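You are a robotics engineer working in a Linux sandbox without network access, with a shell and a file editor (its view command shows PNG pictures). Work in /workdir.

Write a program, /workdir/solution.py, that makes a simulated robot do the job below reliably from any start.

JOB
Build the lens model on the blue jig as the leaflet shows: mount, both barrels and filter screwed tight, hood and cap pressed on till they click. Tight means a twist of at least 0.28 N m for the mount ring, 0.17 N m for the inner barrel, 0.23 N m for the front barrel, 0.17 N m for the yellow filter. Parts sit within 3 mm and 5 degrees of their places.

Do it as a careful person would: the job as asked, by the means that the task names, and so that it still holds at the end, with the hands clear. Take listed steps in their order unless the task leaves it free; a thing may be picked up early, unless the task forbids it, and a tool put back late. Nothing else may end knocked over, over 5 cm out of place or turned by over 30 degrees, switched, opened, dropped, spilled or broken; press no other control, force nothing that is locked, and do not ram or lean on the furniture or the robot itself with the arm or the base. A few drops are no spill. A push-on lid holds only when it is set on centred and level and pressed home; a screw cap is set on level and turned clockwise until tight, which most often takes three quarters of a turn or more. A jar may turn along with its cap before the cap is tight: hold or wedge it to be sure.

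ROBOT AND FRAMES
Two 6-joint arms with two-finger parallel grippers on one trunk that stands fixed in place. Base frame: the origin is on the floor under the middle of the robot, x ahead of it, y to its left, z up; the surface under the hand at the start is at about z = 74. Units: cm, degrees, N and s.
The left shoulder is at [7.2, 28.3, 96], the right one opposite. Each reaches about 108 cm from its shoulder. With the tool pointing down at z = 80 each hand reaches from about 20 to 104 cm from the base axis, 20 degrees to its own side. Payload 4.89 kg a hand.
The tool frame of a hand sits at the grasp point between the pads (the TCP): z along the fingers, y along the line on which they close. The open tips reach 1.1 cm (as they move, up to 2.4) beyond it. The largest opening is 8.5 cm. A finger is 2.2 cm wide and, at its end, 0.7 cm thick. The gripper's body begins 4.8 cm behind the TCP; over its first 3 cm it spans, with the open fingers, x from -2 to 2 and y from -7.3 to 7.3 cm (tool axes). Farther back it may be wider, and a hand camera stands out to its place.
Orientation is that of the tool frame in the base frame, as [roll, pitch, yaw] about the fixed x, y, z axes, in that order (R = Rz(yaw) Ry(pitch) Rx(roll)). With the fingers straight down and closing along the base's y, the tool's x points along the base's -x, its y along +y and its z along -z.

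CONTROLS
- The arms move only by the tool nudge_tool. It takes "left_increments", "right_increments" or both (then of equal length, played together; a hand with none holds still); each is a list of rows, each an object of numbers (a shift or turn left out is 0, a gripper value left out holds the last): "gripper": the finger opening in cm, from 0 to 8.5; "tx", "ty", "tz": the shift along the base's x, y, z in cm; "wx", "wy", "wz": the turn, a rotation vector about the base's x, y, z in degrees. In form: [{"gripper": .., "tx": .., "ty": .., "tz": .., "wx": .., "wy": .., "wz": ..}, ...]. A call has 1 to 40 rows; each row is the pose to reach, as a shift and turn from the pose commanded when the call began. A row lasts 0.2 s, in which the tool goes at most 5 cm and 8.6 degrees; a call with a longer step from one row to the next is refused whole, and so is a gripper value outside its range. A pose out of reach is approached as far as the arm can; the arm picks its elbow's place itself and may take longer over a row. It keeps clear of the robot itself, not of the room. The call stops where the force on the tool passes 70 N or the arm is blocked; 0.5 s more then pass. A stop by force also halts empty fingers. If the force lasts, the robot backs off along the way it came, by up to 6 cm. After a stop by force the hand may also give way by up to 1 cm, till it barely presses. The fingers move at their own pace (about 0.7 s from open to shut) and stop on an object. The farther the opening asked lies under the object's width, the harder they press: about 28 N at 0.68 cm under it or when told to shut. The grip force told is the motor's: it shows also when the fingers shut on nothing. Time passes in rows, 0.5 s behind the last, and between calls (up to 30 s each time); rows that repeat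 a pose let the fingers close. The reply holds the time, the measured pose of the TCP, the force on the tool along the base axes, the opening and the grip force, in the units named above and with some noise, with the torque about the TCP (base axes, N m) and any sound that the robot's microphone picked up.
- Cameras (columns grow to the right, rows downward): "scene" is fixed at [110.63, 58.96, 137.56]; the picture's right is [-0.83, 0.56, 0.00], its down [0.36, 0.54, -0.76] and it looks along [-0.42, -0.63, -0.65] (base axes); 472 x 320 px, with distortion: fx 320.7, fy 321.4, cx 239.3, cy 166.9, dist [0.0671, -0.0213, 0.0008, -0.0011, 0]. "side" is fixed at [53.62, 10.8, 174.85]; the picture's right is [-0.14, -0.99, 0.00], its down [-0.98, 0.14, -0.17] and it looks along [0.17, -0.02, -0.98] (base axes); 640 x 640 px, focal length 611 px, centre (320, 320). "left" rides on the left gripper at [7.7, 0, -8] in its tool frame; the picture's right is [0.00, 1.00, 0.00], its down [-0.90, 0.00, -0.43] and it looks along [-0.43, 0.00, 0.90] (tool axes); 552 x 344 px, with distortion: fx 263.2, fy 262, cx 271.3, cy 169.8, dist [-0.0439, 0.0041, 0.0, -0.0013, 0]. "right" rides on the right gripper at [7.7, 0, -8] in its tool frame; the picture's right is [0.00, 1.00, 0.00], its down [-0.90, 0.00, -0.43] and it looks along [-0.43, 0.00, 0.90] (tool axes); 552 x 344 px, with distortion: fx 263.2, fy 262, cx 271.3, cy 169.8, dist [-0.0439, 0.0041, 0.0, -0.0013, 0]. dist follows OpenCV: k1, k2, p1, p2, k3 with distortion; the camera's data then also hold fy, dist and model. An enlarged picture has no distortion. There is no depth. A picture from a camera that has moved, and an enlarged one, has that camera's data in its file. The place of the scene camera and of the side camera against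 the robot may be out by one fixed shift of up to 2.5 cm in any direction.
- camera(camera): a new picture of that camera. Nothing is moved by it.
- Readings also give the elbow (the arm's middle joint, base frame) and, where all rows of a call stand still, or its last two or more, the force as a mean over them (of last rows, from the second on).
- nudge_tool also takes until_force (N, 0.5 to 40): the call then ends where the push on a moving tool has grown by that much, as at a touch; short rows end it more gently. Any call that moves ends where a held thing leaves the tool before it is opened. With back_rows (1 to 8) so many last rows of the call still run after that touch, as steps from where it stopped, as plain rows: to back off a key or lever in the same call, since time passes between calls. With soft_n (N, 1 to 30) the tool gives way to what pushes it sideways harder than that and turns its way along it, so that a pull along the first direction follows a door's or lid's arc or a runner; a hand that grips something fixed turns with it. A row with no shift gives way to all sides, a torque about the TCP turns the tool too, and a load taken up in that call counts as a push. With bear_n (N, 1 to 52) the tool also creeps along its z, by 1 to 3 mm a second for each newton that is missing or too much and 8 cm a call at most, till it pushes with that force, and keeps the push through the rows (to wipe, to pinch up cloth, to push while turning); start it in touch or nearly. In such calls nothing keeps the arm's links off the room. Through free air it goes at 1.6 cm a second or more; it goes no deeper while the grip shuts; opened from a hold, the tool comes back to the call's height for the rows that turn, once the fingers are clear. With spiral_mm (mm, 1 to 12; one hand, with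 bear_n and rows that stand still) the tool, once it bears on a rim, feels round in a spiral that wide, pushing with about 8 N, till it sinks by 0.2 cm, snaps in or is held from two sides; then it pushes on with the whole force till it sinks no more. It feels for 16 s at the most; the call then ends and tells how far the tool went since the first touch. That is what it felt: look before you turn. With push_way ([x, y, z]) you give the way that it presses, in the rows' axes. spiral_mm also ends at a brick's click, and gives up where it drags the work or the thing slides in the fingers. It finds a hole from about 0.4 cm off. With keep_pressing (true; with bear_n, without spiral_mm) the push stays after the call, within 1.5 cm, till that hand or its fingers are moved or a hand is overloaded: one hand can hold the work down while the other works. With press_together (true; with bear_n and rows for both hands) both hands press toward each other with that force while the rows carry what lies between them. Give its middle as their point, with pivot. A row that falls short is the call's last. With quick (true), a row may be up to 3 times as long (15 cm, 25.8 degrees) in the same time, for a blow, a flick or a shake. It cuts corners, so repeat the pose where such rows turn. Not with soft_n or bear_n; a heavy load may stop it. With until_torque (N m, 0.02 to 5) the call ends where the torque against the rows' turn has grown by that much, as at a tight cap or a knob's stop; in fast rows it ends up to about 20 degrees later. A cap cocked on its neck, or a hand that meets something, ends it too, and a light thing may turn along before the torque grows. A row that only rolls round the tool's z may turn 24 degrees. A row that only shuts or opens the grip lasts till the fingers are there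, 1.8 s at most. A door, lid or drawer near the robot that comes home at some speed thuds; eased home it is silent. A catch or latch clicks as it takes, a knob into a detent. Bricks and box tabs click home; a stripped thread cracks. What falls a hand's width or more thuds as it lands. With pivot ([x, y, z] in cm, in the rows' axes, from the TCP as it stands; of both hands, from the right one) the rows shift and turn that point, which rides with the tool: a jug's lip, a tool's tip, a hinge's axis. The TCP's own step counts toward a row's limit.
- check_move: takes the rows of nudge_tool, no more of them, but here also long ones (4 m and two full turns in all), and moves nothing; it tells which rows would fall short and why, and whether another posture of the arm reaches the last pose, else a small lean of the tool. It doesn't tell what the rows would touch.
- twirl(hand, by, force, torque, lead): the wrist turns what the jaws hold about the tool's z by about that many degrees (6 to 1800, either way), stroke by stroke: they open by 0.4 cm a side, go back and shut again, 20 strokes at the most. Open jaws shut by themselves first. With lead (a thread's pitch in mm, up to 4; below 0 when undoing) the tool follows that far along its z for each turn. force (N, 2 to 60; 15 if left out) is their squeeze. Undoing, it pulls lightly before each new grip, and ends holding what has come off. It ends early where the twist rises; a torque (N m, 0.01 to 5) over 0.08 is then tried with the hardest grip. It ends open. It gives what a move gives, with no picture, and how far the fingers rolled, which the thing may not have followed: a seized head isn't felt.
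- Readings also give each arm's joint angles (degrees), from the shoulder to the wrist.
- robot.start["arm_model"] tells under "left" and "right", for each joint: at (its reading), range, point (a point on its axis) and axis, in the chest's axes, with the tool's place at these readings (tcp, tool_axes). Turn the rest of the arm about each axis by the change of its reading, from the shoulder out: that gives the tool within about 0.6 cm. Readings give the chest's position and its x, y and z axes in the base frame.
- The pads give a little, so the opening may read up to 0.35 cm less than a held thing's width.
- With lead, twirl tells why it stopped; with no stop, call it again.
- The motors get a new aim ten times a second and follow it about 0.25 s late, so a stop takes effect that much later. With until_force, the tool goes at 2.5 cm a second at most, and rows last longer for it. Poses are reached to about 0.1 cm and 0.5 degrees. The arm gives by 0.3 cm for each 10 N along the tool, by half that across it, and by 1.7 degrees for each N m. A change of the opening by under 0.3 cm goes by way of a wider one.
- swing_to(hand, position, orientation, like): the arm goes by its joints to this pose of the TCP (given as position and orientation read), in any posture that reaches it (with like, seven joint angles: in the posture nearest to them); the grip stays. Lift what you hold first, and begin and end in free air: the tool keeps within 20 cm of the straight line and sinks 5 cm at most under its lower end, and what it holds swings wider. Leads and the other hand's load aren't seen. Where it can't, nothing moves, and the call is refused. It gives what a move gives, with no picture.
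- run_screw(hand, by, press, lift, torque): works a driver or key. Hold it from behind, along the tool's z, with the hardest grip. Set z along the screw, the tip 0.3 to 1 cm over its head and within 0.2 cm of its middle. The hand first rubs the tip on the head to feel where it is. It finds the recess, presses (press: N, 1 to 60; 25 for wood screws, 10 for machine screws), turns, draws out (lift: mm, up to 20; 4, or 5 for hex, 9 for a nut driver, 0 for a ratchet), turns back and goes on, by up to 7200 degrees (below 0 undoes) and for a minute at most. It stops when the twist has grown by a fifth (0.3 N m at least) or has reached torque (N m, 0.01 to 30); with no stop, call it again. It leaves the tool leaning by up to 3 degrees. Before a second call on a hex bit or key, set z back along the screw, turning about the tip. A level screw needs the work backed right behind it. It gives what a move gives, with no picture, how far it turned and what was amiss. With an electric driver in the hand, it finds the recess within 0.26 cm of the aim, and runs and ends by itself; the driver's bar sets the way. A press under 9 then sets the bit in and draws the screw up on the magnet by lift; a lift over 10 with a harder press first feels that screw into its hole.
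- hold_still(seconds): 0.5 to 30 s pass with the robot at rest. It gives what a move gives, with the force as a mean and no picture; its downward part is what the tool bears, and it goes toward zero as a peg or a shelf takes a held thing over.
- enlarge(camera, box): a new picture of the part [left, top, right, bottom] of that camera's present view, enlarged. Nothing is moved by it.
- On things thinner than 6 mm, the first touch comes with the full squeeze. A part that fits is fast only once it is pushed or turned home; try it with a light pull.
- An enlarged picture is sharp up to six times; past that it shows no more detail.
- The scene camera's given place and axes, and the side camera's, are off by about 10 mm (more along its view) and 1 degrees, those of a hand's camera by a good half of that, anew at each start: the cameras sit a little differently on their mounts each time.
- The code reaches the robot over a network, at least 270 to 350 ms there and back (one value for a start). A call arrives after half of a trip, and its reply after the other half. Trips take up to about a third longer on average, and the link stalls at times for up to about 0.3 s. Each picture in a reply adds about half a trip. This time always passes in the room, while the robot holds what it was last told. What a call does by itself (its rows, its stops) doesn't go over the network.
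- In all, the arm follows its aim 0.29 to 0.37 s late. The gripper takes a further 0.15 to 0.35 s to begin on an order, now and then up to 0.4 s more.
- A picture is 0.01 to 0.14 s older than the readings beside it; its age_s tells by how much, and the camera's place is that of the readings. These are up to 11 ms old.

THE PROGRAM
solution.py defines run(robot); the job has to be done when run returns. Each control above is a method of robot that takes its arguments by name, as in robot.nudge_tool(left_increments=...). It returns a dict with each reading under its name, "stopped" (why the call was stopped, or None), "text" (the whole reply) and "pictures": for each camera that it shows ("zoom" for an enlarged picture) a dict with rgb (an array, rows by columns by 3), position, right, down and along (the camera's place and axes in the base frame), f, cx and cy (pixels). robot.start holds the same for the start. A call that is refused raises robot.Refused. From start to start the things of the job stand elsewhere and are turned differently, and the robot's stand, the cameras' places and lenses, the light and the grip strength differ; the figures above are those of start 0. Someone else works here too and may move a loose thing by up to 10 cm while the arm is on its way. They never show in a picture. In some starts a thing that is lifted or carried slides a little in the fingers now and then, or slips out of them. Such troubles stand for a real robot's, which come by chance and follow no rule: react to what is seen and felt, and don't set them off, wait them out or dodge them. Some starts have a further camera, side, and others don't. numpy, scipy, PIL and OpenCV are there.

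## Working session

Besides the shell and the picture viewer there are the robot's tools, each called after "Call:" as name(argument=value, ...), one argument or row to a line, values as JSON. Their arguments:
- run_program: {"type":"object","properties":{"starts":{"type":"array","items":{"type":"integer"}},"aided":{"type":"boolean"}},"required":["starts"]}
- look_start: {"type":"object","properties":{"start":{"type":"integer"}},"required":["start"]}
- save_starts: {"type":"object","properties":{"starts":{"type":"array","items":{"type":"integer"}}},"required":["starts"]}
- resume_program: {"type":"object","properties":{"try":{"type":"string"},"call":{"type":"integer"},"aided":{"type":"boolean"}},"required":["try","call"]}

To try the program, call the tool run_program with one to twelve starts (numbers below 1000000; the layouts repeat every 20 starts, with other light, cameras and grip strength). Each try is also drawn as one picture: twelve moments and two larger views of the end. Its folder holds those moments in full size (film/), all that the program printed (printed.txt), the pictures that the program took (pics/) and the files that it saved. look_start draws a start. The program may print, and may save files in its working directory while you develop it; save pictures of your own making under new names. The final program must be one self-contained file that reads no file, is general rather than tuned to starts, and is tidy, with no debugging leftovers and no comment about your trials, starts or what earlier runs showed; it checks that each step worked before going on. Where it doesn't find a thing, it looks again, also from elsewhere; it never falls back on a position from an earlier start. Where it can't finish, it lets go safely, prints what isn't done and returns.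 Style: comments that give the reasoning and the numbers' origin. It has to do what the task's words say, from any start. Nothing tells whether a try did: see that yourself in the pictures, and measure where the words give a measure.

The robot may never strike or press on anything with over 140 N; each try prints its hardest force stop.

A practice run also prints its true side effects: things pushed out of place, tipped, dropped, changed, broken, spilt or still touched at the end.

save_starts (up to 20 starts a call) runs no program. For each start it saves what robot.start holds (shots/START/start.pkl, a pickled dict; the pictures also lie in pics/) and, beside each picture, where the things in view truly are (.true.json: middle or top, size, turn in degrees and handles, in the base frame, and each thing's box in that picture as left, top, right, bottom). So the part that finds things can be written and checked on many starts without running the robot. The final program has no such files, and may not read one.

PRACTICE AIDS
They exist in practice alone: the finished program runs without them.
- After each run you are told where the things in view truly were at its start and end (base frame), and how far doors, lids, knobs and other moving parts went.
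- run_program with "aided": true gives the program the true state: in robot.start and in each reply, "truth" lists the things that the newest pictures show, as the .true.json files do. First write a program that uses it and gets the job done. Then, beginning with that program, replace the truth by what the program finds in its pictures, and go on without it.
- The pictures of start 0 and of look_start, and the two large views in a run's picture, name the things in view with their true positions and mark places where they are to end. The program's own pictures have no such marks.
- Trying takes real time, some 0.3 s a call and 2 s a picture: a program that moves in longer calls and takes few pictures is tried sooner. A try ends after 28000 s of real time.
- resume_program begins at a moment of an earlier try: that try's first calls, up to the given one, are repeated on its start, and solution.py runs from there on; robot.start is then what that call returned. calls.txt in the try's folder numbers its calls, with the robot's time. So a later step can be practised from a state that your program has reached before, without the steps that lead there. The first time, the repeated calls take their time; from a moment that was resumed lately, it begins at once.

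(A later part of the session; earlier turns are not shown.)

Call:
run_program(
  starts=[100,101,102,103,104,105,106,107,108,109,110,111],
)

```text
start 100: the program ran to its end; ended at 2753 s after 946 calls; force stops 0; side effects: none; picture: runs/032_start100/film.png
truly, at the start (base frame, cm): small lens cell middle [87.2, -22.6, 75.1], turned -130.0 degrees; scale ring middle [90.6, 9.2, 74.5], turned 117.0 degrees; ribbed focus ring middle [74.8, 19.0, 74.9], turned -31.0 degrees; aperture ring middle [79.4, -17.3, 74.5], turned 56.0 degrees; iris unit middle [72.8, -4.1, 74.8], turned 110.0 degrees; large lens cell middle [66.3, -7.3, 74.8], turned 44.0 degrees; mount ring middle [84.7, 37.7, 74.9], turned 101.0 degrees; inner barrel middle [92.6, 19.8, 76.2], turned -64.0 degrees; front barrel middle [90.6, -7.0, 75.7], turned 125.0 degrees; yellow filter middle [57.0, -8.0, 74.6], turned -86.0 degrees; lens hood middle [74.3, 39.7, 75.4], turned 100.0 degrees; hood cap middle [66.7, 5.1, 74.7], turned -96.0 degrees
truly, at the end (base frame, cm): 
the right hand did not get through (stopped in row 7 (right hand): the held thing left the tool; the commanded pose is now the measured one)
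the right hand did not get through (stopped in row 20 (right hand): the held thing left the tool; the commanded pose is now the measured one)
the yellow filter does not stand as it should; setting it upright
the fingers missed the yellow filter
the yellow filter does not stand as it should; setting it upright
the fingers missed the yellow filter
the yellow filter does not stand as it should; setting it upright
the fingers missed the yellow filter
the yellow filter does not stand as it should; setting it upright
the fingers missed the yellow filter
the yellow filter does not stand as it should; setting it upright
the fingers missed the yellow filter
the yellow filter does not stand as it should; setting it upright
the fingers missed the yellow filter
the yellow filter does not stand as it should; setting it upright
the fingers missed the yellow filter
the yellow filter does not stand as it should; setting it upright
the fingers missed the yellow filter
the yellow filter does not stand as it should; setting it upright
the fingers missed the yellow filter
the yellow filter does not stand as it should; setting it upright
the fingers missed the yellow filter
the yellow filter does not stand as it should; setting it upright
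the fingers missed the yellow filter
Giving up: no success in 12 goes. Not done: yellow filter, lens hood, hood cap

start 101: the program ran to its end; ended at 994 s after 358 calls; force stops 0; side effects: none; picture: runs/032_start101/film.png
truly, at the start (base frame, cm): small lens cell middle [64.5, -0.1, 75.1], turned -135.0 degrees; scale ring middle [75.0, -2.5, 74.5], turned -174.0 degrees; ribbed focus ring middle [83.8, 20.5, 74.9], turned 74.0 degrees; aperture ring middle [52.5, 2.9, 74.5], turned -143.0 degrees; iris unit middle [63.1, 19.5, 74.8], turned -155.0 degrees; large lens cell middle [79.1, 31.0, 74.8], turned -127.0 degrees; mount ring middle [59.5, 27.1, 74.9], turned -60.0 degrees; inner barrel middle [88.0, 35.6, 76.2], turned 161.0 degrees; front barrel middle [70.6, -11.4, 75.7], turned 7.0 degrees; yellow filter middle [63.4, 12.2, 74.6], turned -8.0 degrees; lens hood middle [69.2, 29.0, 75.4], turned -67.0 degrees; hood cap middle [86.2, 11.5, 74.7], turned -26.0 degrees
truly, at the end (base frame, cm): small lens cell middle [73.1, 15.0, 77.6], turned -138.0 degrees; scale ring middle [73.0, 15.0, 77.4], turned -174.0 degrees; ribbed focus ring middle [73.0, 15.0, 78.8], turned 76.0 degrees; aperture ring middle [73.0, 15.0, 80.2], turned -144.0 degrees; iris unit middle [73.0, 15.0, 81.5], turned 175.0 degrees; large lens cell middle [73.0, 15.0, 82.7], turned 155.0 degrees; mount ring middle [73.0, 15.0, 76.4], turned 153.0 degrees; inner barrel middle [73.0, 15.0, 79.2], turned 161.0 degrees; front barrel middle [73.0, 15.0, 82.5], turned -124.0 degrees; yellow filter middle [73.0, 15.0, 84.5], turned -13.0 degrees; lens hood middle [73.0, 15.0, 86.0], turned -67.0 degrees; hood cap middle [73.0, 15.0, 87.7], turned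 -27.0 degrees

start 102: the program ran to its end; ended at 1448 s after 529 calls; force stops 0; side effects: none; picture: runs/032_start102/film.png
truly, at the start (base frame, cm): small lens cell middle [85.9, -9.1, 75.1], turned -82.0 degrees; scale ring middle [73.0, -7.9, 74.5], turned 66.0 degrees; ribbed focus ring middle [63.8, 39.4, 74.9], turned -129.0 degrees; aperture ring middle [63.4, -23.6, 74.5], turned 168.0 degrees; iris unit middle [63.3, 28.8, 74.8], turned 39.0 degrees; large lens cell middle [74.8, 24.3, 74.8], turned 80.0 degrees; mount ring middle [80.1, 0.8, 74.9], turned 107.0 degrees; inner barrel middle [85.8, 32.1, 76.2], turned 91.0 degrees; front barrel middle [85.3, -18.8, 75.7], turned -56.0 degrees; yellow filter middle [56.7, -11.4, 74.6], turned -144.0 degrees; lens hood middle [83.0, 43.6, 75.4], turned 55.0 degrees; hood cap middle [55.2, 19.0, 74.7], turned -125.0 degrees
truly, at the end (base frame, cm): small lens cell middle [73.0, 10.0, 77.6], turned -81.0 degrees; scale ring middle [73.0, 10.0, 77.4], turned 61.0 degrees; ribbed focus ring middle [73.0, 9.9, 78.8], turned -129.0 degrees; aperture ring middle [73.0, 10.0, 80.2], turned 175.0 degrees; iris unit middle [73.0, 10.0, 81.5], turned 12.0 degrees; large lens cell middle [73.0, 10.1, 82.7], turned 7.0 degrees; mount ring middle [73.0, 10.0, 76.4], turned 18.0 degrees; inner barrel middle [73.0, 10.0, 79.2], turned 73.0 degrees; front barrel middle [73.0, 10.0, 82.5], turned 170.0 degrees; yellow filter middle [73.0, 10.0, 84.5], turned -153.0 degrees; lens hood middle [73.0, 10.0, 86.0], turned 55.0 degrees; hood cap middle [73.0, 10.0, 87.7], turned -125.0 degrees
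the left hand did not get through (stopped in row 10 (left hand): the held thing left the tool; the commanded pose is now the measured one)
the fingers missed the scale ring
the right hand did not get through (stopped in row 14 (right hand): the held thing left the tool; the commanded pose is now the measured one)
the right hand did not get through (stopped in row 9 (right hand): the held thing left the tool; the commanded pose is now the measured one)

start 103: the program ran to its end; ended at 1002 s after 333 calls; force stops 0; side effects: none; picture: runs/032_start103/film.png
truly, at the start (base frame, cm): small lens cell middle [87.4, 4.9, 75.1], turned 53.0 degrees; scale ring middle [75.7, -2.7, 74.5], turned -13.0 degrees; ribbed focus ring middle [56.1, 32.4, 74.9], turned 100.0 degrees; aperture ring middle [62.6, 9.4, 74.5], turned -168.0 degrees; iris unit middle [74.7, 34.0, 74.8], turned -73.0 degrees; large lens cell middle [67.0, 21.2, 74.8], turned 119.0 degrees; mount ring middle [75.2, 22.6, 74.9], turned -55.0 degrees; inner barrel middle [82.8, 44.2, 76.2], turned 56.0 degrees; front barrel middle [79.5, -15.8, 75.7], turned 140.0 degrees; yellow filter middle [66.5, 0.7, 74.6], turned 134.0 degrees; lens hood middle [105.7, 33.1, 75.4], turned 60.0 degrees; hood cap middle [88.0, 19.7, 74.7], turned -165.0 degrees
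truly, at the end (base frame, cm): small lens cell middle [78.0, 9.9, 77.6], turned 53.0 degrees; scale ring middle [78.0, 9.9, 77.4], turned -13.0 degrees; ribbed focus ring middle [78.1, 10.0, 78.8], turned 99.0 degrees; aperture ring middle [78.1, 10.0, 80.2], turned -168.0 degrees; iris unit middle [78.0, 10.0, 81.5], turned -99.0 degrees; large lens cell middle [78.0, 9.9, 82.7], turned 44.0 degrees; mount ring middle [78.0, 10.0, 76.4], turned -148.0 degrees; inner barrel middle [78.0, 10.0, 79.2], turned 56.0 degrees; front barrel middle [78.0, 10.0, 82.5], turned 11.0 degrees; yellow filter middle [78.0, 10.0, 84.5], turned 129.0 degrees; lens hood middle [78.0, 10.0, 86.0], turned 54.0 degrees; hood cap middle [78.0, 10.0, 87.7], turned -166.0 degrees

start 104: the program ran to its end; ended at 1203 s after 421 calls; force stops 0; side effects: none; picture: runs/032_start104/film.png
truly, at the start (base frame, cm): small lens cell middle [73.0, 15.9, 75.1], turned 67.0 degrees; scale ring middle [96.7, 7.0, 74.5], turned -156.0 degrees; ribbed focus ring middle [65.7, 19.1, 74.9], turned 148.0 degrees; aperture ring middle [87.4, -23.1, 74.5], turned 60.0 degrees; iris unit middle [74.8, 34.6, 74.8], turned 80.0 degrees; large lens cell middle [77.9, 24.0, 74.8], turned 115.0 degrees; mount ring middle [92.9, 17.8, 74.9], turned -11.0 degrees; inner barrel middle [92.9, 32.3, 76.2], turned 35.0 degrees; front barrel middle [92.8, -2.6, 75.7], turned -82.0 degrees; yellow filter middle [62.8, 10.2, 74.6], turned -49.0 degrees; lens hood middle [83.3, 33.9, 75.4], turned 50.0 degrees; hood cap middle [73.6, -2.5, 74.7], turned 115.0 degrees
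truly, at the end (base frame, cm): small lens cell middle [83.0, 9.9, 77.6], turned 67.0 degrees; scale ring middle [83.0, 10.0, 77.4], turned -156.0 degrees; ribbed focus ring middle [82.9, 10.0, 78.8], turned 147.0 degrees; aperture ring middle [83.0, 10.0, 80.2], turned 59.0 degrees; iris unit middle [83.0, 10.0, 81.5], turned 55.0 degrees; large lens cell middle [83.0, 10.0, 82.7], turned 45.0 degrees; mount ring middle [83.0, 10.0, 76.4], turned -100.0 degrees; inner barrel middle [83.0, 10.0, 79.2], turned 35.0 degrees; front barrel middle [83.0, 10.0, 82.5], turned 162.0 degrees; yellow filter middle [83.0, 10.0, 84.5], turned -59.0 degrees; lens hood middle [83.0, 10.0, 86.0], turned 50.0 degrees; hood cap middle [83.0, 10.0, 87.7], turned 115.0 degrees

start 105: the program ran to its end; ended at 1466 s after 521 calls; force stops 0; side effects: none; picture: runs/032_start105/film.png
truly, at the start (base frame, cm): small lens cell middle [83.3, 8.0, 75.1], turned 132.0 degrees; scale ring middle [80.0, 29.3, 74.5], turned -87.0 degrees; ribbed focus ring middle [83.3, -1.8, 74.9], turned 23.0 degrees; aperture ring middle [83.5, -11.3, 74.5], turned -30.0 degrees; iris unit middle [90.9, 26.8, 74.8], turned 49.0 degrees; large lens cell middle [100.7, 33.2, 74.8], turned 128.0 degrees; mount ring middle [75.5, 14.1, 74.9], turned -147.0 degrees; inner barrel middle [99.0, 11.7, 76.2], turned -88.0 degrees; front barrel middle [95.6, -0.1, 75.7], turned 7.0 degrees; yellow filter middle [64.3, -4.7, 74.6], turned -50.0 degrees; lens hood middle [89.7, 37.0, 75.4], turned 118.0 degrees; hood cap middle [92.3, -19.6, 74.7], turned -170.0 degrees
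truly, at the end (base frame, cm): small lens cell middle [88.0, 15.0, 77.6], turned 130.0 degrees; scale ring middle [88.0, 15.0, 77.4], turned -87.0 degrees; ribbed focus ring middle [88.0, 15.0, 78.8], turned 22.0 degrees; aperture ring middle [88.0, 15.0, 80.2], turned -31.0 degrees; iris unit middle [88.0, 15.0, 81.5], turned 18.0 degrees; large lens cell middle [88.0, 15.0, 82.7], turned 46.0 degrees; mount ring middle [88.0, 15.0, 76.4], turned 123.0 degrees; inner barrel middle [88.0, 15.0, 79.2], turned -107.0 degrees; front barrel middle [88.0, 15.0, 82.5], turned -132.0 degrees; yellow filter middle [88.0, 15.0, 84.5], turned -65.0 degrees; lens hood middle [88.0, 15.0, 86.0], turned 118.0 degrees; hood cap middle [88.0, 15.0, 87.7], turned -171.0 degrees
the left hand did not get through (stopped in row 7 (left hand): the held thing left the tool; the commanded pose is now the measured one)
the left hand did not get through (stopped in row 13 (left hand): the held thing left the tool; the commanded pose is now the measured one)
the left hand did not get through (stopped in row 7 (left hand): the held thing left the tool; the commanded pose is now the measured one)

start 106: the program ran to its end; ended at 1197 s after 398 calls; force stops 0; side effects: none; picture: runs/032_start106/film.png
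truly, at the start (base frame, cm): small lens cell middle [82.1, -10.2, 75.1], turned -119.0 degrees; scale ring middle [66.7, 19.7, 74.5], turned 97.0 degrees; ribbed focus ring middle [81.6, 32.7, 74.9], turned -120.0 degrees; aperture ring middle [71.0, 6.4, 74.5], turned -140.0 degrees; iris unit middle [90.9, 33.6, 74.8], turned 105.0 degrees; large lens cell middle [78.7, 25.0, 74.8], turned 158.0 degrees; mount ring middle [65.6, 38.0, 74.9], turned -55.0 degrees; inner barrel middle [94.8, 46.3, 76.2], turned 65.0 degrees; front barrel middle [93.1, 10.8, 75.7], turned 162.0 degrees; yellow filter middle [67.8, -10.0, 74.6], turned 107.0 degrees; lens hood middle [77.4, 46.2, 75.4], turned 177.0 degrees; hood cap middle [95.8, -4.1, 74.7], turned 39.0 degrees
truly, at the end (base frame, cm): small lens cell middle [83.0, 14.9, 77.6], turned -120.0 degrees; scale ring middle [83.0, 15.0, 77.4], turned 97.0 degrees; ribbed focus ring middle [83.0, 15.0, 78.8], turned -151.0 degrees; aperture ring middle [83.0, 15.0, 80.2], turned -142.0 degrees; iris unit middle [83.0, 14.9, 81.5], turned 75.0 degrees; large lens cell middle [83.0, 15.0, 82.7], turned 76.0 degrees; mount ring middle [83.0, 15.0, 76.4], turned -145.0 degrees; inner barrel middle [83.0, 15.0, 79.2], turned 65.0 degrees; front barrel middle [83.0, 15.0, 82.5], turned 26.0 degrees; yellow filter middle [83.0, 15.0, 84.5], turned 97.0 degrees; lens hood middle [83.0, 15.0, 86.0], turned 178.0 degrees; hood cap middle [83.0, 15.0, 87.7], turned 37.0 degrees
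something is under the fingers at the focus ring

start 107: the program ran to its end; ended at 1300 s after 469 calls; force stops 0; side effects: none; picture: runs/032_start107/film.png
truly, at the start (base frame, cm): small lens cell middle [82.2, 20.5, 75.1], turned 180.0 degrees; scale ring middle [70.5, 10.0, 74.5], turned 147.0 degrees; ribbed focus ring middle [91.5, 18.1, 74.9], turned -123.0 degrees; aperture ring middle [83.9, -7.0, 74.5], turned -157.0 degrees; iris unit middle [93.6, 26.9, 74.8], turned 96.0 degrees; large lens cell middle [69.8, 20.5, 74.8], turned 42.0 degrees; mount ring middle [106.9, 34.0, 74.9], turned 151.0 degrees; inner barrel middle [86.8, 35.8, 76.2], turned -144.0 degrees; front barrel middle [74.3, -19.2, 75.7], turned 8.0 degrees; yellow filter middle [83.9, -18.1, 74.6], turned -9.0 degrees; lens hood middle [72.0, 30.7, 75.4], turned -170.0 degrees; hood cap middle [95.1, 0.5, 74.7], turned 176.0 degrees
truly, at the end (base frame, cm): small lens cell middle [83.0, 9.9, 77.6], turned -180.0 degrees; scale ring middle [83.0, 10.0, 77.4], turned 146.0 degrees; ribbed focus ring middle [83.1, 10.0, 78.8], turned -123.0 degrees; aperture ring middle [83.0, 10.0, 80.2], turned -158.0 degrees; iris unit middle [83.0, 10.0, 81.5], turned 70.0 degrees; large lens cell middle [83.0, 10.0, 82.7], turned -30.0 degrees; mount ring middle [83.0, 10.0, 76.4], turned 40.0 degrees; inner barrel middle [83.0, 10.0, 79.2], turned -148.0 degrees; front barrel middle [83.0, 10.0, 82.5], turned -105.0 degrees; yellow filter middle [83.0, 10.0, 84.5], turned -19.0 degrees; lens hood middle [83.0, 10.0, 86.0], turned -170.0 degrees; hood cap middle [83.0, 10.0, 87.7], turned -175.0 degrees

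start 108: the program ran to its end; ended at 1081 s after 358 calls; force stops 0; side effects: none; picture: runs/032_start108/film.png
truly, at the start (base frame, cm): small lens cell middle [68.9, -5.7, 75.1], turned 36.0 degrees; scale ring middle [56.8, 8.1, 74.5], turned 132.0 degrees; ribbed focus ring middle [44.6, 5.5, 74.9], turned 115.0 degrees; aperture ring middle [71.7, -26.8, 74.5], turned -133.0 degrees; iris unit middle [81.8, 33.2, 74.8], turned 21.0 degrees; large lens cell middle [48.4, 19.4, 74.8], turned 130.0 degrees; mount ring middle [52.0, 36.5, 74.9], turned -137.0 degrees; inner barrel middle [76.9, 20.9, 76.2], turned -133.0 degrees; front barrel middle [66.4, 17.7, 75.7], turned -152.0 degrees; yellow filter middle [55.4, -2.8, 74.6], turned -39.0 degrees; lens hood middle [76.6, 8.1, 75.4], turned 81.0 degrees; hood cap middle [80.5, -25.5, 74.7], turned 163.0 degrees; leaflet middle [96.4, 5.7, 87.3], turned -96.0 degrees
truly, at the end (base frame, cm): small lens cell middle [68.0, 5.0, 77.6], turned 36.0 degrees; scale ring middle [68.0, 5.0, 77.4], turned 131.0 degrees; ribbed focus ring middle [68.1, 5.0, 78.8], turned 114.0 degrees; aperture ring middle [68.0, 5.0, 80.2], turned -134.0 degrees; iris unit middle [68.0, 5.0, 81.5], turned -13.0 degrees; large lens cell middle [68.0, 5.0, 82.7], turned 51.0 degrees; mount ring middle [68.0, 5.0, 76.4], turned 127.0 degrees; inner barrel middle [68.0, 5.0, 79.2], turned -133.0 degrees; front barrel middle [68.0, 5.0, 82.5], turned 77.0 degrees; yellow filter middle [68.0, 5.0, 84.5], turned -48.0 degrees; lens hood middle [68.0, 5.0, 86.0], turned 81.0 degrees; hood cap middle [68.0, 5.0, 87.7], turned 163.0 degrees
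the fingers missed the mount ring

start 109: the program ran to its end; ended at 1119 s after 383 calls; force stops 0; side effects: none; picture: runs/032_start109/film.png
truly, at the start (base frame, cm): small lens cell middle [53.5, 5.1, 75.1], turned -88.0 degrees; scale ring middle [64.6, -2.4, 74.5], turned -36.0 degrees; ribbed focus ring middle [72.9, 42.7, 74.9], turned 149.0 degrees; aperture ring middle [89.3, -13.2, 74.5], turned -172.0 degrees; iris unit middle [62.3, 7.4, 74.8], turned 7.0 degrees; large lens cell middle [64.5, 14.4, 74.8], turned -81.0 degrees; mount ring middle [77.0, -3.7, 74.9], turned -19.0 degrees; inner barrel middle [63.2, 31.5, 76.2], turned -61.0 degrees; front barrel middle [64.3, -17.8, 75.7], turned -131.0 degrees; yellow filter middle [54.4, 13.7, 74.6], turned 39.0 degrees; lens hood middle [83.5, 19.7, 75.4], turned -80.0 degrees; hood cap middle [72.4, 21.3, 74.7], turned 61.0 degrees
truly, at the end (base frame, cm): small lens cell middle [73.0, 9.9, 77.6], turned -89.0 degrees; scale ring middle [73.1, 10.0, 77.4], turned -37.0 degrees; ribbed focus ring middle [73.0, 10.0, 78.8], turned 148.0 degrees; aperture ring middle [73.1, 10.0, 80.2], turned -173.0 degrees; iris unit middle [73.0, 10.0, 81.5], turned -22.0 degrees; large lens cell middle [73.0, 9.9, 82.7], turned -162.0 degrees; mount ring middle [73.0, 10.0, 76.4], turned -109.0 degrees; inner barrel middle [73.0, 10.0, 79.2], turned -61.0 degrees; front barrel middle [73.0, 10.0, 82.5], turned 95.0 degrees; yellow filter middle [73.0, 10.0, 84.5], turned 33.0 degrees; lens hood middle [73.0, 10.0, 86.0], turned -79.0 degrees; hood cap middle [73.0, 10.0, 87.7], turned 54.0 degrees
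the fingers missed the scale ring

start 110: the program ran to its end; ended at 965 s after 335 calls; force stops 0; side effects: none; picture: runs/032_start110/film.png
truly, at the start (base frame, cm): small lens cell middle [60.5, -12.1, 75.1], turned 21.0 degrees; scale ring middle [83.3, 9.7, 74.5], turned 100.0 degrees; ribbed focus ring middle [82.4, -2.5, 74.9], turned 24.0 degrees; aperture ring middle [80.5, -16.4, 74.5], turned -23.0 degrees; iris unit middle [44.9, 13.5, 74.8], turned -177.0 degrees; large lens cell middle [68.2, -8.6, 74.8], turned 48.0 degrees; mount ring middle [45.6, 27.2, 74.9], turned 77.0 degrees; inner barrel middle [59.1, 20.0, 76.2], turned -148.0 degrees; front barrel middle [63.2, -19.1, 75.7], turned -116.0 degrees; yellow filter middle [39.8, -4.2, 74.6], turned -170.0 degrees; lens hood middle [71.1, 31.7, 75.4], turned -90.0 degrees; hood cap middle [56.4, 8.7, 74.7], turned -95.0 degrees
truly, at the end (base frame, cm): small lens cell middle [68.0, 10.0, 77.6], turned 21.0 degrees; scale ring middle [68.0, 10.1, 77.4], turned 100.0 degrees; ribbed focus ring middle [68.0, 10.0, 78.8], turned 23.0 degrees; aperture ring middle [68.0, 10.0, 80.2], turned -24.0 degrees; iris unit middle [68.0, 9.9, 81.5], turned 155.0 degrees; large lens cell middle [68.0, 9.9, 82.7], turned -35.0 degrees; mount ring middle [68.0, 10.0, 76.4], turned -15.0 degrees; inner barrel middle [68.0, 10.0, 79.2], turned -148.0 degrees; front barrel middle [68.0, 10.0, 82.5], turned 110.0 degrees; yellow filter middle [68.0, 10.0, 84.5], turned -179.0 degrees; lens hood middle [68.0, 10.0, 86.0], turned -90.0 degrees; hood cap middle [68.0, 10.0, 87.7], turned -95.0 degrees

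start 111: the program ran to its end; ended at 1623 s after 598 calls; force stops 0; side effects: none; picture: runs/032_start111/film.png
truly, at the start (base frame, cm): small lens cell middle [67.0, -22.3, 75.1], turned -70.0 degrees; scale ring middle [72.4, -11.8, 74.5], turned 26.0 degrees; ribbed focus ring middle [71.5, 25.4, 74.9], turned 12.0 degrees; aperture ring middle [97.4, -16.0, 74.5], turned -86.0 degrees; iris unit middle [91.3, 20.0, 74.8], turned -146.0 degrees; large lens cell middle [70.6, 17.6, 74.8], turned 64.0 degrees; mount ring middle [67.0, -0.7, 74.9], turned -123.0 degrees; inner barrel middle [98.2, 21.5, 76.2], turned -72.0 degrees; front barrel middle [92.6, 1.8, 75.7], turned -141.0 degrees; yellow filter middle [78.0, -28.0, 74.6], turned -157.0 degrees; lens hood middle [83.9, 22.0, 75.4], turned -2.0 degrees; hood cap middle [89.8, -10.8, 74.7], turned -94.0 degrees
truly, at the end (base frame, cm): small lens cell middle [83.0, 4.9, 77.6], turned -70.0 degrees; scale ring middle [83.0, 5.0, 77.4], turned 26.0 degrees; ribbed focus ring middle [83.0, 5.0, 78.8], turned 11.0 degrees; aperture ring middle [83.0, 5.0, 80.2], turned -91.0 degrees; iris unit middle [83.0, 5.0, 81.5], turned -169.0 degrees; large lens cell middle [83.1, 5.0, 82.7], turned 6.0 degrees; mount ring middle [83.0, 5.0, 76.4], turned 88.0 degrees; inner barrel middle [83.0, 5.0, 79.1], turned -50.0 degrees; front barrel middle [83.0, 5.0, 82.5], turned 104.0 degrees; yellow filter middle [83.0, 5.0, 84.5], turned -167.0 degrees; lens hood middle [83.0, 5.0, 86.0], turned -2.0 degrees; hood cap middle [83.0, 5.0, 87.7], turned -95.0 degrees
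the left hand did not get through (stopped in row 7 (left hand): the held thing left the tool; the commanded pose is now the measured one)
the inner barrel does not stand as it should; setting it upright
the inner barrel does not stand as it should; setting it upright
the fingers missed the aperture ring
```

```bash
cd /workdir; awk '/===== yellow/,0' runs/032_start100/log.txt | grep -v picture | cut -c1-260 | head -60
```

```text
[1023.9  1261] ===== yellow filter
[1023.9  1261] grasp yellow filter right [  57.     -8.08   76.58    0.      0.   -100.  ] True room [10.03]
[1027.7  1264]    match yellow filter 0.83 [57.02 -7.98 74.  ] moved [0.02 0.1 ]
[1027.7  1264]    fit yellow filter (0, 1) [57.04 -7.94 74.  ] change [0.02 0.04 0.  ] [0. 0.] support 0.91 
[1032.7  1267]    play right {'until_force': 6.0} grip None pose [  57.01   -7.86   76.63    0.05   -0.31 -100.2 ] off [-0.03  0.08  0.05] F [0.0, 0.8, 0.1] w 6.41 0.1  
[1032.7  1267]    settled [-0.03  0.08  0.05  0.05 -0.31 -0.2 ]
[1035.2  1268]    play right {} grip 0 pose [  57.     -7.85   76.61    0.18   -0.13 -100.2 ] off [-0.03  0.05  0.01] F [-0.9, -0.4, 0.1] w 4.91 20.1  
[1035.2  1270]    fit yellow filter (0, 1) [57.04 -7.93 74.  ] change [ 0.05 -0.    0.  ] [0. 0.] support 0.74 
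[1042.8  1275]    play right {} grip None pose [  76.17    4.02   88.65   -0.08    0.12 -100.2 ] off [-1.85 -1.17  0.24] F [0.1, 0.5, 1.4] w 0.39 2.4 stopped in row 20 (right hand): the held thing left the tool; the commanded pose is now the measured one 
[1042.8  1275]   !! set_on the right hand did not get through (stopped in row 20 (right hand): the held thing left the tool; the commanded pose is now the measured one)
[1042.8  1275] ===== yellow filter
[1047.5  1279]    play right {} grip 8.5 pose [ 49.95 -42.15 103.98  -0.    -0.1    0.  ] off [-0.05 -0.14 -0.02] F [-0.1, 1.0, 1.6] w 8.49 0.1  thud
[1069.6  1305] parts lens  74.1,39.8 hood  66.7,5.1 missing ['yellow filter']
[1069.6  1305] strays [array([117.9, -21.1]), array([35.1, -5.8]), array([35.4, 18.8])]
[1102.2  1343] POSE yellow filter 4 spot [35.1 -5.8 74. ] score 0.15 [35.18 -5.2  75.69] tilt 55 
[1135.2  1379] POSE yellow filter 4 spot [35.4 18.8 74. ] score 0.15 [35.17 18.42 75.67] tilt 55 
[1165.5  1411] POSE yellow filter 4 spot [78.06  5.09 83.9 ] score 0.29 [78.04  5.09 84.15] tilt 174 
[1165.5  1411] RESCUE left [ 77.33   5.01  86.69   3.78 -33.9    6.36] 5.0 lean 34 wanted -140 room [0.72]
[1183.1  1424]    play left {'until_force': 6.0} grip None pose [ 77.39   5.    86.69   3.75 -33.89   6.47] off [ 0.06 -0.01  0.  ] F [-0.3, -0.3, 0.4] w 6.37 0.1  
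[1183.1  1424]    settled [ 0.06 -0.01  0.   -0.02  0.01  0.11]
[1185.5  1427]    play left {} grip 0 pose [ 77.38   5.    86.69   3.75 -33.89   6.47] off [ 0.02 -0.01  0.  ] F [0.2, 0.5, -0.3] w 0.0 15.5  
[1190.0  1430]   !! search the fingers missed the yellow filter
[1190.0  1430] ===== yellow filter
[1212.9  1457] parts lens  74.1,39.6 hood  66.7,5.1 missing ['yellow filter']
[1212.9  1457] strays [array([117.9, -21.1]), array([34.8, -6.1]), array([ 34.8, -45.4])]
[1246.1  1492] POSE yellow filter 4 spot [34.8 -6.1 74. ] score 0.15 [35.02 -5.65 75.99] tilt 53 
[1279.8  1522] POSE yellow filter 4 spot [ 34.8 -45.4  74. ] score 0.14 [ 34.49 -46.23  76.71] tilt 56 
[1310.7  1556] POSE yellow filter 4 spot [78.06  5.09 83.9 ] score 0.30 [78.05  5.05 84.16] tilt 175 
[1310.7  1556] RESCUE left [77.96  4.31 86.8  35.12 -3.97 86.49] 5.0 lean 35 wanted -140 room [0.73]
[1326.1  1566]    play left {'until_force': 6.0} grip None pose [77.99  4.4  86.68 35.32 -4.18 86.46] off [ 0.03  0.09 -0.12] F [0.0, 0.3, -0.2] w 6.41 0.1  
[1327.3  1567]    settled [-0.04 -0.03  0.03  0.2  -0.21 -0.03]
[1329.7  1570]    play left {} grip 0 pose [77.92  4.28 86.82 35.32 -4.18 86.46] off [-0.02 -0.02  0.01] F [-0.2, -0.9, 0.0] w 0.01 15.5  
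[1334.0  1574]   !! search the fingers missed the yellow filter
[1334.0  1574] ===== yellow filter
[1357.9  1600] parts lens  74.1,39.6 hood  66.7,5.1 missing ['yellow filter']
[1357.9  1600] strays [array([117.9, -21.4]), array([35.1, -6.1]), array([35.1, 18.5])]
[1376.8  1620] POSE yellow filter 3 spot [117.9 -21.4  74. ] score 0.22 [117.35 -19.86  78.39] tilt 79 
[1405.1  1651] POSE yellow filter 4 spot [35.1 -6.1 74. ] score 0.14 [35.16 -5.69 75.76] tilt 56 
[1439.0  1685] POSE yellow filter 4 spot [35.1 18.5 74. ] score 0.14 [35.18 18.11 75.64] tilt 54 
[1469.1  1719] POSE yellow filter 4 spot [78.06  5.09 83.9 ] score 0.29 [78.03  5.07 84.16] tilt 175 
[1469.1  1720] RESCUE left [ 77.75   5.75  86.68 -32.35 -13.53 -67.3 ] 5.0 lean 35 wanted -140 room [0.7]
[1488.8  1735]    play left {'until_force': 6.0} grip None pose [ 77.79   5.83  86.73 -32.52 -13.72 -67.27] off [0.04 0.08 0.05] F [0.7, 0.3, -0.2] w 6.42 0.0  
[1488.8  1735]    settled [ 0.04  0.08  0.05 -0.18 -0.19  0.04]
[1491.1  1737]    play left {} grip 0 pose [ 77.78   5.84  86.72 -32.52 -13.72 -67.27] off [0.01 0.05 0.01] F [0.2, -0.3, 0.1] w 0.02 14.3  
[1495.3  1741]   !! search the fingers missed the yellow filter
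[1495.3  1741] ===== yellow filter
[1518.4  1770] parts lens  74.1,39.6 hood  66.7,5.1 missing ['yellow filter']
[1518.4  1770] strays [array([117.9, -21.1]), array([35.1, -4. ]), array([ 34.8, -42.7])]
[1551.7  1811] POSE yellow filter 4 spot [35.1 -4.  74. ] score 0.16 [35.16 -2.99 75.77] tilt 55 
[1584.1  1848] POSE yellow filter 4 spot [ 34.8 -42.7  74. ] score 0.14 [ 34.6  -43.63  76.52] tilt 56 
[1614.1  1882] POSE yellow filter 4 spot [78.06  5.09 83.9 ] score 0.31 [78.08  5.04 84.16] tilt 174 
[1614.1  1882] RESCUE right [ 78.47   4.43  86.81  29.37  18.64 125.75] 5.0 lean 35 wanted -140 room [0.73]
[1637.2  1900]    play right {'until_force': 6.0} grip None pose [ 78.52   4.44  86.78  29.19  18.69 125.81] off [ 0.05  0.01 -0.03] F [1.3, 0.0, 0.1] w 6.38 0.0  
[1637.2  1900]    settled [ 0.05  0.01 -0.03 -0.18  0.05  0.06]
[1639.6  1902]    play right {} grip 0 pose [ 78.53   4.45  86.8   29.19  18.69 125.81] off [0.04 0.02 0.  ] F [-0.2, 0.5, 0.3] w 0.0 16.3  
[1643.9  1904]   !! search the fingers missed the yellow filter
[1643.9  1904] ===== yellow filter
[1671.0  1935] parts lens  74.1,39.8 hood  66.7,5.1 missing ['yellow filter']
[1671.0  1936] strays [array([117.9, -21.1]), array([35.1, -6.4]), array([ 35.1, -42.7])]
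[1703.4  1971] POSE yellow filter 4 spot [35.1 -6.4 74. ] score 0.15 [35.14 -5.77 75.7 ] tilt 56 
```

```bash
cd /workdir && for s in 101 111 107 108; do echo == $s; awk '/===== mount/,/===== small/' runs/032_start$s/log.txt | grep -E "grasp|twirl|RAMP|soft_n|set down|!!|grip 0" | cut -c1-300; done; for s in 101 102 103 104 105 106 107 108 109 110 111; do grep RAMP runs/032_start$s/log.txt | awk -v s=$s '{n=NF; printf "%s %s %s %s %s n=%d last: %s %s %s\n", s, $4,$5,$6,$7, n, $(n-2), $(n-1), $n}'; done; grep -l crack runs/032*/log.txt
```

```text
== 101
[ 102.3   229] grasp mount ring left [59.52 27.02 76.6   0.    0.   -1.67] True room [2.59]
[ 146.9   248]    play left {} grip 0 pose [59.5  26.99 76.53  0.09 -0.2  -1.5 ] off [-0.02 -0.01 -0.03] F [-0.2, -0.5, -0.4] w 5.33 33.1  
[ 156.8   258]    play left {'until_force': 8.0, 'soft_n': 1} grip None pose [72.99 14.99 77.95 -0.09  0.3  -1.5 ] off [-0.01  0.02  0.37] F [-0.6, 1.7, -3.4] w 5.33 33.9 stopped in row 7 (left hand): the force on the tool changed by as much as was asked; the commanded pose now li 
[ 164.4   277]    twirl 1440 True [73.01, 14.98, 78.06] [179.8, 0.1, 106.9] ['fingers rolled: 108.0', 'strokes: 3', 'stopped: the twist at the wrist rose to the torque asked for']
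[ 190.4   282]    play left {} grip 0 pose [72.97 14.85 78.12 -0.1   0.02 78.7 ] off [-0.03 -0.    0.02] F [-3.9, 0.3, 0.8] w 5.43 33.7  
[ 209.0   298] RAMP mount ring True 30.7 79:0.03 74:0.19 69:0.27 66:0.27 63:0.27 60:0.40 57:0.29 54:0.09 52:0.54
== 111
[ 100.9   217] grasp mount ring right [ 66.9   -0.88  76.62   0.     0.   155.5 ] True room [6.5]
[ 138.1   232]    play right {} grip 0 pose [ 67.06  -0.76  76.6    0.01  -0.22 155.3 ] off [ 0.04 -0.01 -0.  ] F [-0.8, -0.7, -0.5] w 5.3 20.9  
[ 150.5   244]    play right {'until_force': 8.0, 'soft_n': 1} grip None pose [ 83.16   5.    78.29  -0.14   0.17 155.3 ] off [-0.02  0.04  0.64] F [0.7, -0.6, -0.2] w 5.3 20.7 stopped in row 7 (right hand): the force on the tool changed by as much as was asked; the commanded pose now l 
[ 156.5   249]    play right {'until_force': 8.0, 'soft_n': 1} grip None pose [ 83.12   4.94  77.98  -0.04  -0.09 155.3 ] off [-0.06 -0.02  0.33] F [-2.2, -2.2, -4.2] w 5.3 20.3 stopped in row 7 (right hand): the force on the tool changed by as much as was asked; the commanded pose now l 
[ 164.5   267]    twirl 1440 True [83.0, 4.98, 78.1] [179.9, 0.2, -97.9] ['fingers rolled: 133.0', 'strokes: 3', 'stopped: the twist at the wrist rose to the torque asked for']
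[ 187.1   271]    play right {} grip 0 pose [ 83.06   4.87  78.12   0.15   0.17 112.6 ] off [-0.01 -0.04  0.01] F [-3.5, -0.9, 1.4] w 5.31 20.7  
[ 217.6   299] RAMP mount ring True 21.1 113:0.04 108:0.24 105:0.29 102:0.28 99:0.28 97:0.47 94:0.48 90:0.35 87:0.29 84:0.28 81:0.17 78:0.10 76:0.46 73:0.54
== 107
[ 103.9   215] grasp mount ring left [106.39  34.24  76.89  -9.73 -23.03 157.09] False room [6.22]
[ 150.8   233]    play left {} grip 0 pose [106.38  34.33  76.99  -9.95 -22.94 157.41] off [-0.02 -0.02  0.06] F [0.5, -0.9, 0.2] w 5.35 25.0  
[ 166.7   246] set down
[ 166.7   246] grasp mount ring left [ 96.01  34.93  76.61   0.     0.   158.04] True room [1.87]
[ 176.5   252]    play left {} grip 0 pose [ 95.97  34.92  76.58   0.02   0.32 157.9 ] off [-0.02 -0.    0.  ] F [-0.4, 0.6, 0.8] w 5.34 24.7  
[ 188.1   262]    play left {'until_force': 8.0, 'soft_n': 1} grip None pose [ 82.9   10.06  78.06   0.01  -0.28 137.1 ] off [ 0.03 -0.04  0.43] F [-0.4, 0.2, 0.5] w 5.34 24.7 stopped in row 7 (left hand): the force on the tool changed by as much as was asked; the commanded pose now li 
[ 198.7   282]    twirl 1440 True [82.99, 9.97, 78.13] [179.9, 0.0, -114.0] ['fingers rolled: 61.0', 'strokes: 3', 'stopped: the twist at the wrist rose to the torque asked for']
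[ 219.3   285]    play left {} grip 0 pose [83.03 10.07 78.19 -0.02 -0.1  76.5 ] off [ 0.08 -0.05  0.07] F [3.6, -1.0, 1.5] w 5.41 24.6  
[ 241.0   306] RAMP mount ring True 23.3 76:-0.01 72:0.23 69:0.25 66:0.21 63:0.04 60:0.29 57:0.28 54:0.31 51:0.32 49:0.55
== 108
[ 104.5   232] grasp mount ring left [51.96 36.38 76.59  0.    0.   -1.14] True room [9.92]
[ 148.4   249]    play left {} grip 0 pose [51.97 36.48 76.6  -0.   -0.1  -1.  ] off [ 0.03 -0.    0.01] F [0.0, -0.2, 1.2] w 0.0 28.4  
[ 152.9   251]   !! pick the fingers missed the mount ring
[ 214.8   312] grasp mount ring left [ 57.59  31.16  76.59   0.     0.   134.86] True room [7.55]
[ 233.8   321]    play left {} grip 0 pose [ 57.49  31.29  76.53  -0.14  -0.28 134.9 ] off [-0.02  0.02 -0.02] F [0.1, -0.6, -0.5] w 5.41 34.6  
[ 245.9   331]    play left {'until_force': 8.0, 'soft_n': 1} grip None pose [ 67.89   5.11  77.98   0.14  -0.01 129.5 ] off [-0.02  0.06  0.4 ] F [-0.8, 0.2, 0.6] w 5.41 34.6 stopped in row 7 (left hand): the force on the tool changed by as much as was asked; the commanded pose now li 
[ 254.3   352]    twirl 1440 True [68.03, 5.02, 78.17] [-179.8, 0.1, -124.7] ['fingers rolled: 61.0', 'strokes: 3', 'stopped: the twist at the wrist rose to the torque asked for']
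[ 276.2   355]    play left {} grip 0 pose [67.98  4.95 78.12 -0.01 -0.32 69.8 ] off [ 0.08 -0.05  0.04] F [2.5, -1.9, 0.5] w 5.38 34.9  
[ 295.8   373] RAMP mount ring True 33.5 70:0.01 65:0.28 62:0.28 59:0.28 56:0.26 53:0.20 50:0.20 48:0.49 45:0.85
101 RAMP mount ring True n=17 last: 57:0.29 54:0.09 52:0.54
101 RAMP inner barrel True n=16 last: 62:0.26 59:0.34 57:0.55
101 RAMP front barrel True n=59 last: -84:0.48 -87:0.47 -90:0.48
101 RAMP yellow filter True n=21 last: 45:0.43 42:0.47 39:0.51
102 RAMP mount ring True n=17 last: 100:0.27 96:0.36 94:0.53
102 RAMP inner barrel True n=38 last: -7:0.42 -10:0.40 -13:0.30
102 front barrel True 25.9 n=58 last: -54:0.36 -57:0.41 -60:0.42
102 yellow filter True 24.9 n=41 last: 20:0.10 17:0.17 14:0.37
103 RAMP mount ring True n=15 last: 62:0.27 59:0.32 57:0.63
103 RAMP inner barrel True n=20 last: 47:0.16 45:0.37 42:0.67
103 RAMP front barrel True n=44 last: -13:0.46 -16:0.47 -19:0.51
103 RAMP yellow filter True n=17 last: 98:0.43 95:0.49 92:0.51
104 RAMP mount ring True n=19 last: 49:0.06 47:0.31 44:0.52
104 RAMP inner barrel True n=34 last: 6:0.13 3:0.12 0:0.51
104 RAMP front barrel True n=67 last: -119:0.31 -122:0.29 -125:0.20
104 yellow filter True 22.3 n=41 last: -22:0.12 -25:0.30 -28:0.37
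105 RAMP mount ring True n=14 last: 70:0.30 67:0.26 65:0.78
105 RAMP inner barrel True n=16 last: 62:0.31 60:0.37 57:0.59
105 front barrel True 29.2 n=52 last: -79:0.22 -81:0.45 -84:0.51
105 yellow filter True 30.0 n=39 last: -8:0.43 -10:0.44 -13:0.56
106 RAMP mount ring True n=13 last: 73:0.25 70:0.29 67:0.69
106 RAMP inner barrel True n=17 last: 57:0.30 54:0.44 52:0.74
106 RAMP front barrel True n=49 last: -61:0.47 -64:0.46 -67:0.52
106 yellow filter True 34.2 n=22 last: 43:0.35 40:0.50 37:0.53
107 RAMP mount ring True n=18 last: 54:0.31 51:0.32 49:0.55
107 RAMP inner barrel True n=37 last: -3:0.36 -6:0.37 -9:0.29
107 RAMP front barrel True n=84 last: -170:0.15 -173:0.06 -176:0.36
107 yellow filter True 23.7 n=43 last: -28:0.10 -30:0.24 -34:0.39
108 RAMP mount ring True n=17 last: 50:0.20 48:0.49 45:0.85
108 RAMP inner barrel True n=15 last: 56:0.32 53:0.32 51:0.57
108 RAMP front barrel True n=51 last: -77:0.47 -80:0.50 -83:0.53
108 RAMP yellow filter True n=23 last: 33:0.50 30:0.48 27:0.56
109 RAMP mount ring True n=14 last: 108:0.29 105:0.31 103:0.67
109 RAMP inner barrel True n=20 last: 44:0.17 41:0.33 39:0.64
109 RAMP front barrel True n=54 last: -40:0.16 -43:0.45 -46:0.52
109 yellow filter True 39.2 n=19 last: 91:0.45 87:0.49 85:0.51
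110 RAMP mount ring True n=14 last: 63:0.27 60:0.30 58:0.84
110 RAMP inner barrel True n=15 last: 60:0.29 57:0.28 55:0.55
110 RAMP front barrel True n=48 last: -22:0.50 -25:0.47 -28:0.54
110 RAMP yellow filter True n=22 last: 84:0.31 81:0.45 78:0.54
111 RAMP mount ring True n=22 last: 78:0.10 76:0.46 73:0.54
111 RAMP inner barrel True n=39 last: 25:0.39 22:0.30 19:0.24
111 front barrel True 19.1 n=63 last: -113:0.20 -117:0.12 -120:0.13
111 yellow filter True 21.1 n=41 last: -23:0.35 -26:0.32 -29:0.29
```

View /workdir/runs/032_start100/film.png

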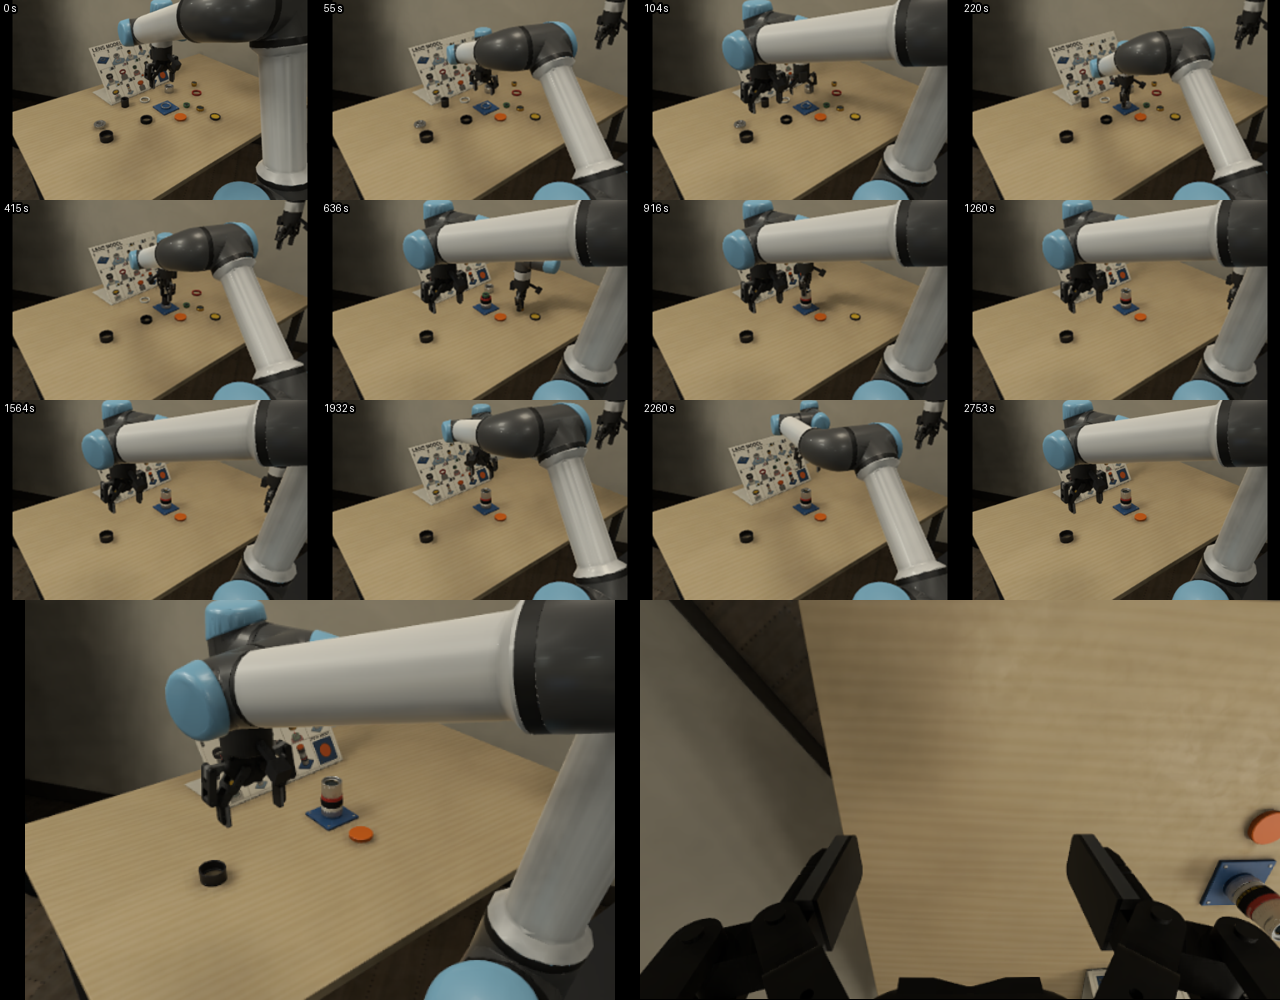

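```bash
cd /workdir && ls && wc -l src/*.py && cat build.sh && ls -d runs/* 2>/dev/null | tail -20; ls -d *032* 2>/dev/null
```

```text
__pycache__
build.sh
pics
runs
shots
solution.py
src
start0
work
  187 src/a_head.py
  338 src/b_vision.py
  151 src/c_hand.py
  111 src/d_bench.py
  559 src/e_job.py
  104 src/z_dev.py
 1450 total
#!/bin/bash
cd /workdir
cat src/a_head.py src/b_vision.py src/c_hand.py src/d_bench.py src/e_job.py > work/core.py
if [ "$1" = final ]; then cp work/core.py solution.py; else cat work/core.py src/z_dev.py > solution.py; fi
python3 -m py_compile solution.py
runs/027_start26
runs/028_start26
runs/029_start26
runs/030_start10
runs/030_start26
runs/030_start28
runs/030_start40
runs/031_start26
runs/032_start100
runs/032_start101
runs/032_start102
runs/032_start103
runs/032_start104
runs/032_start105
runs/032_start106
runs/032_start107
runs/032_start108
runs/032_start109
runs/032_start110
runs/032_start111
```

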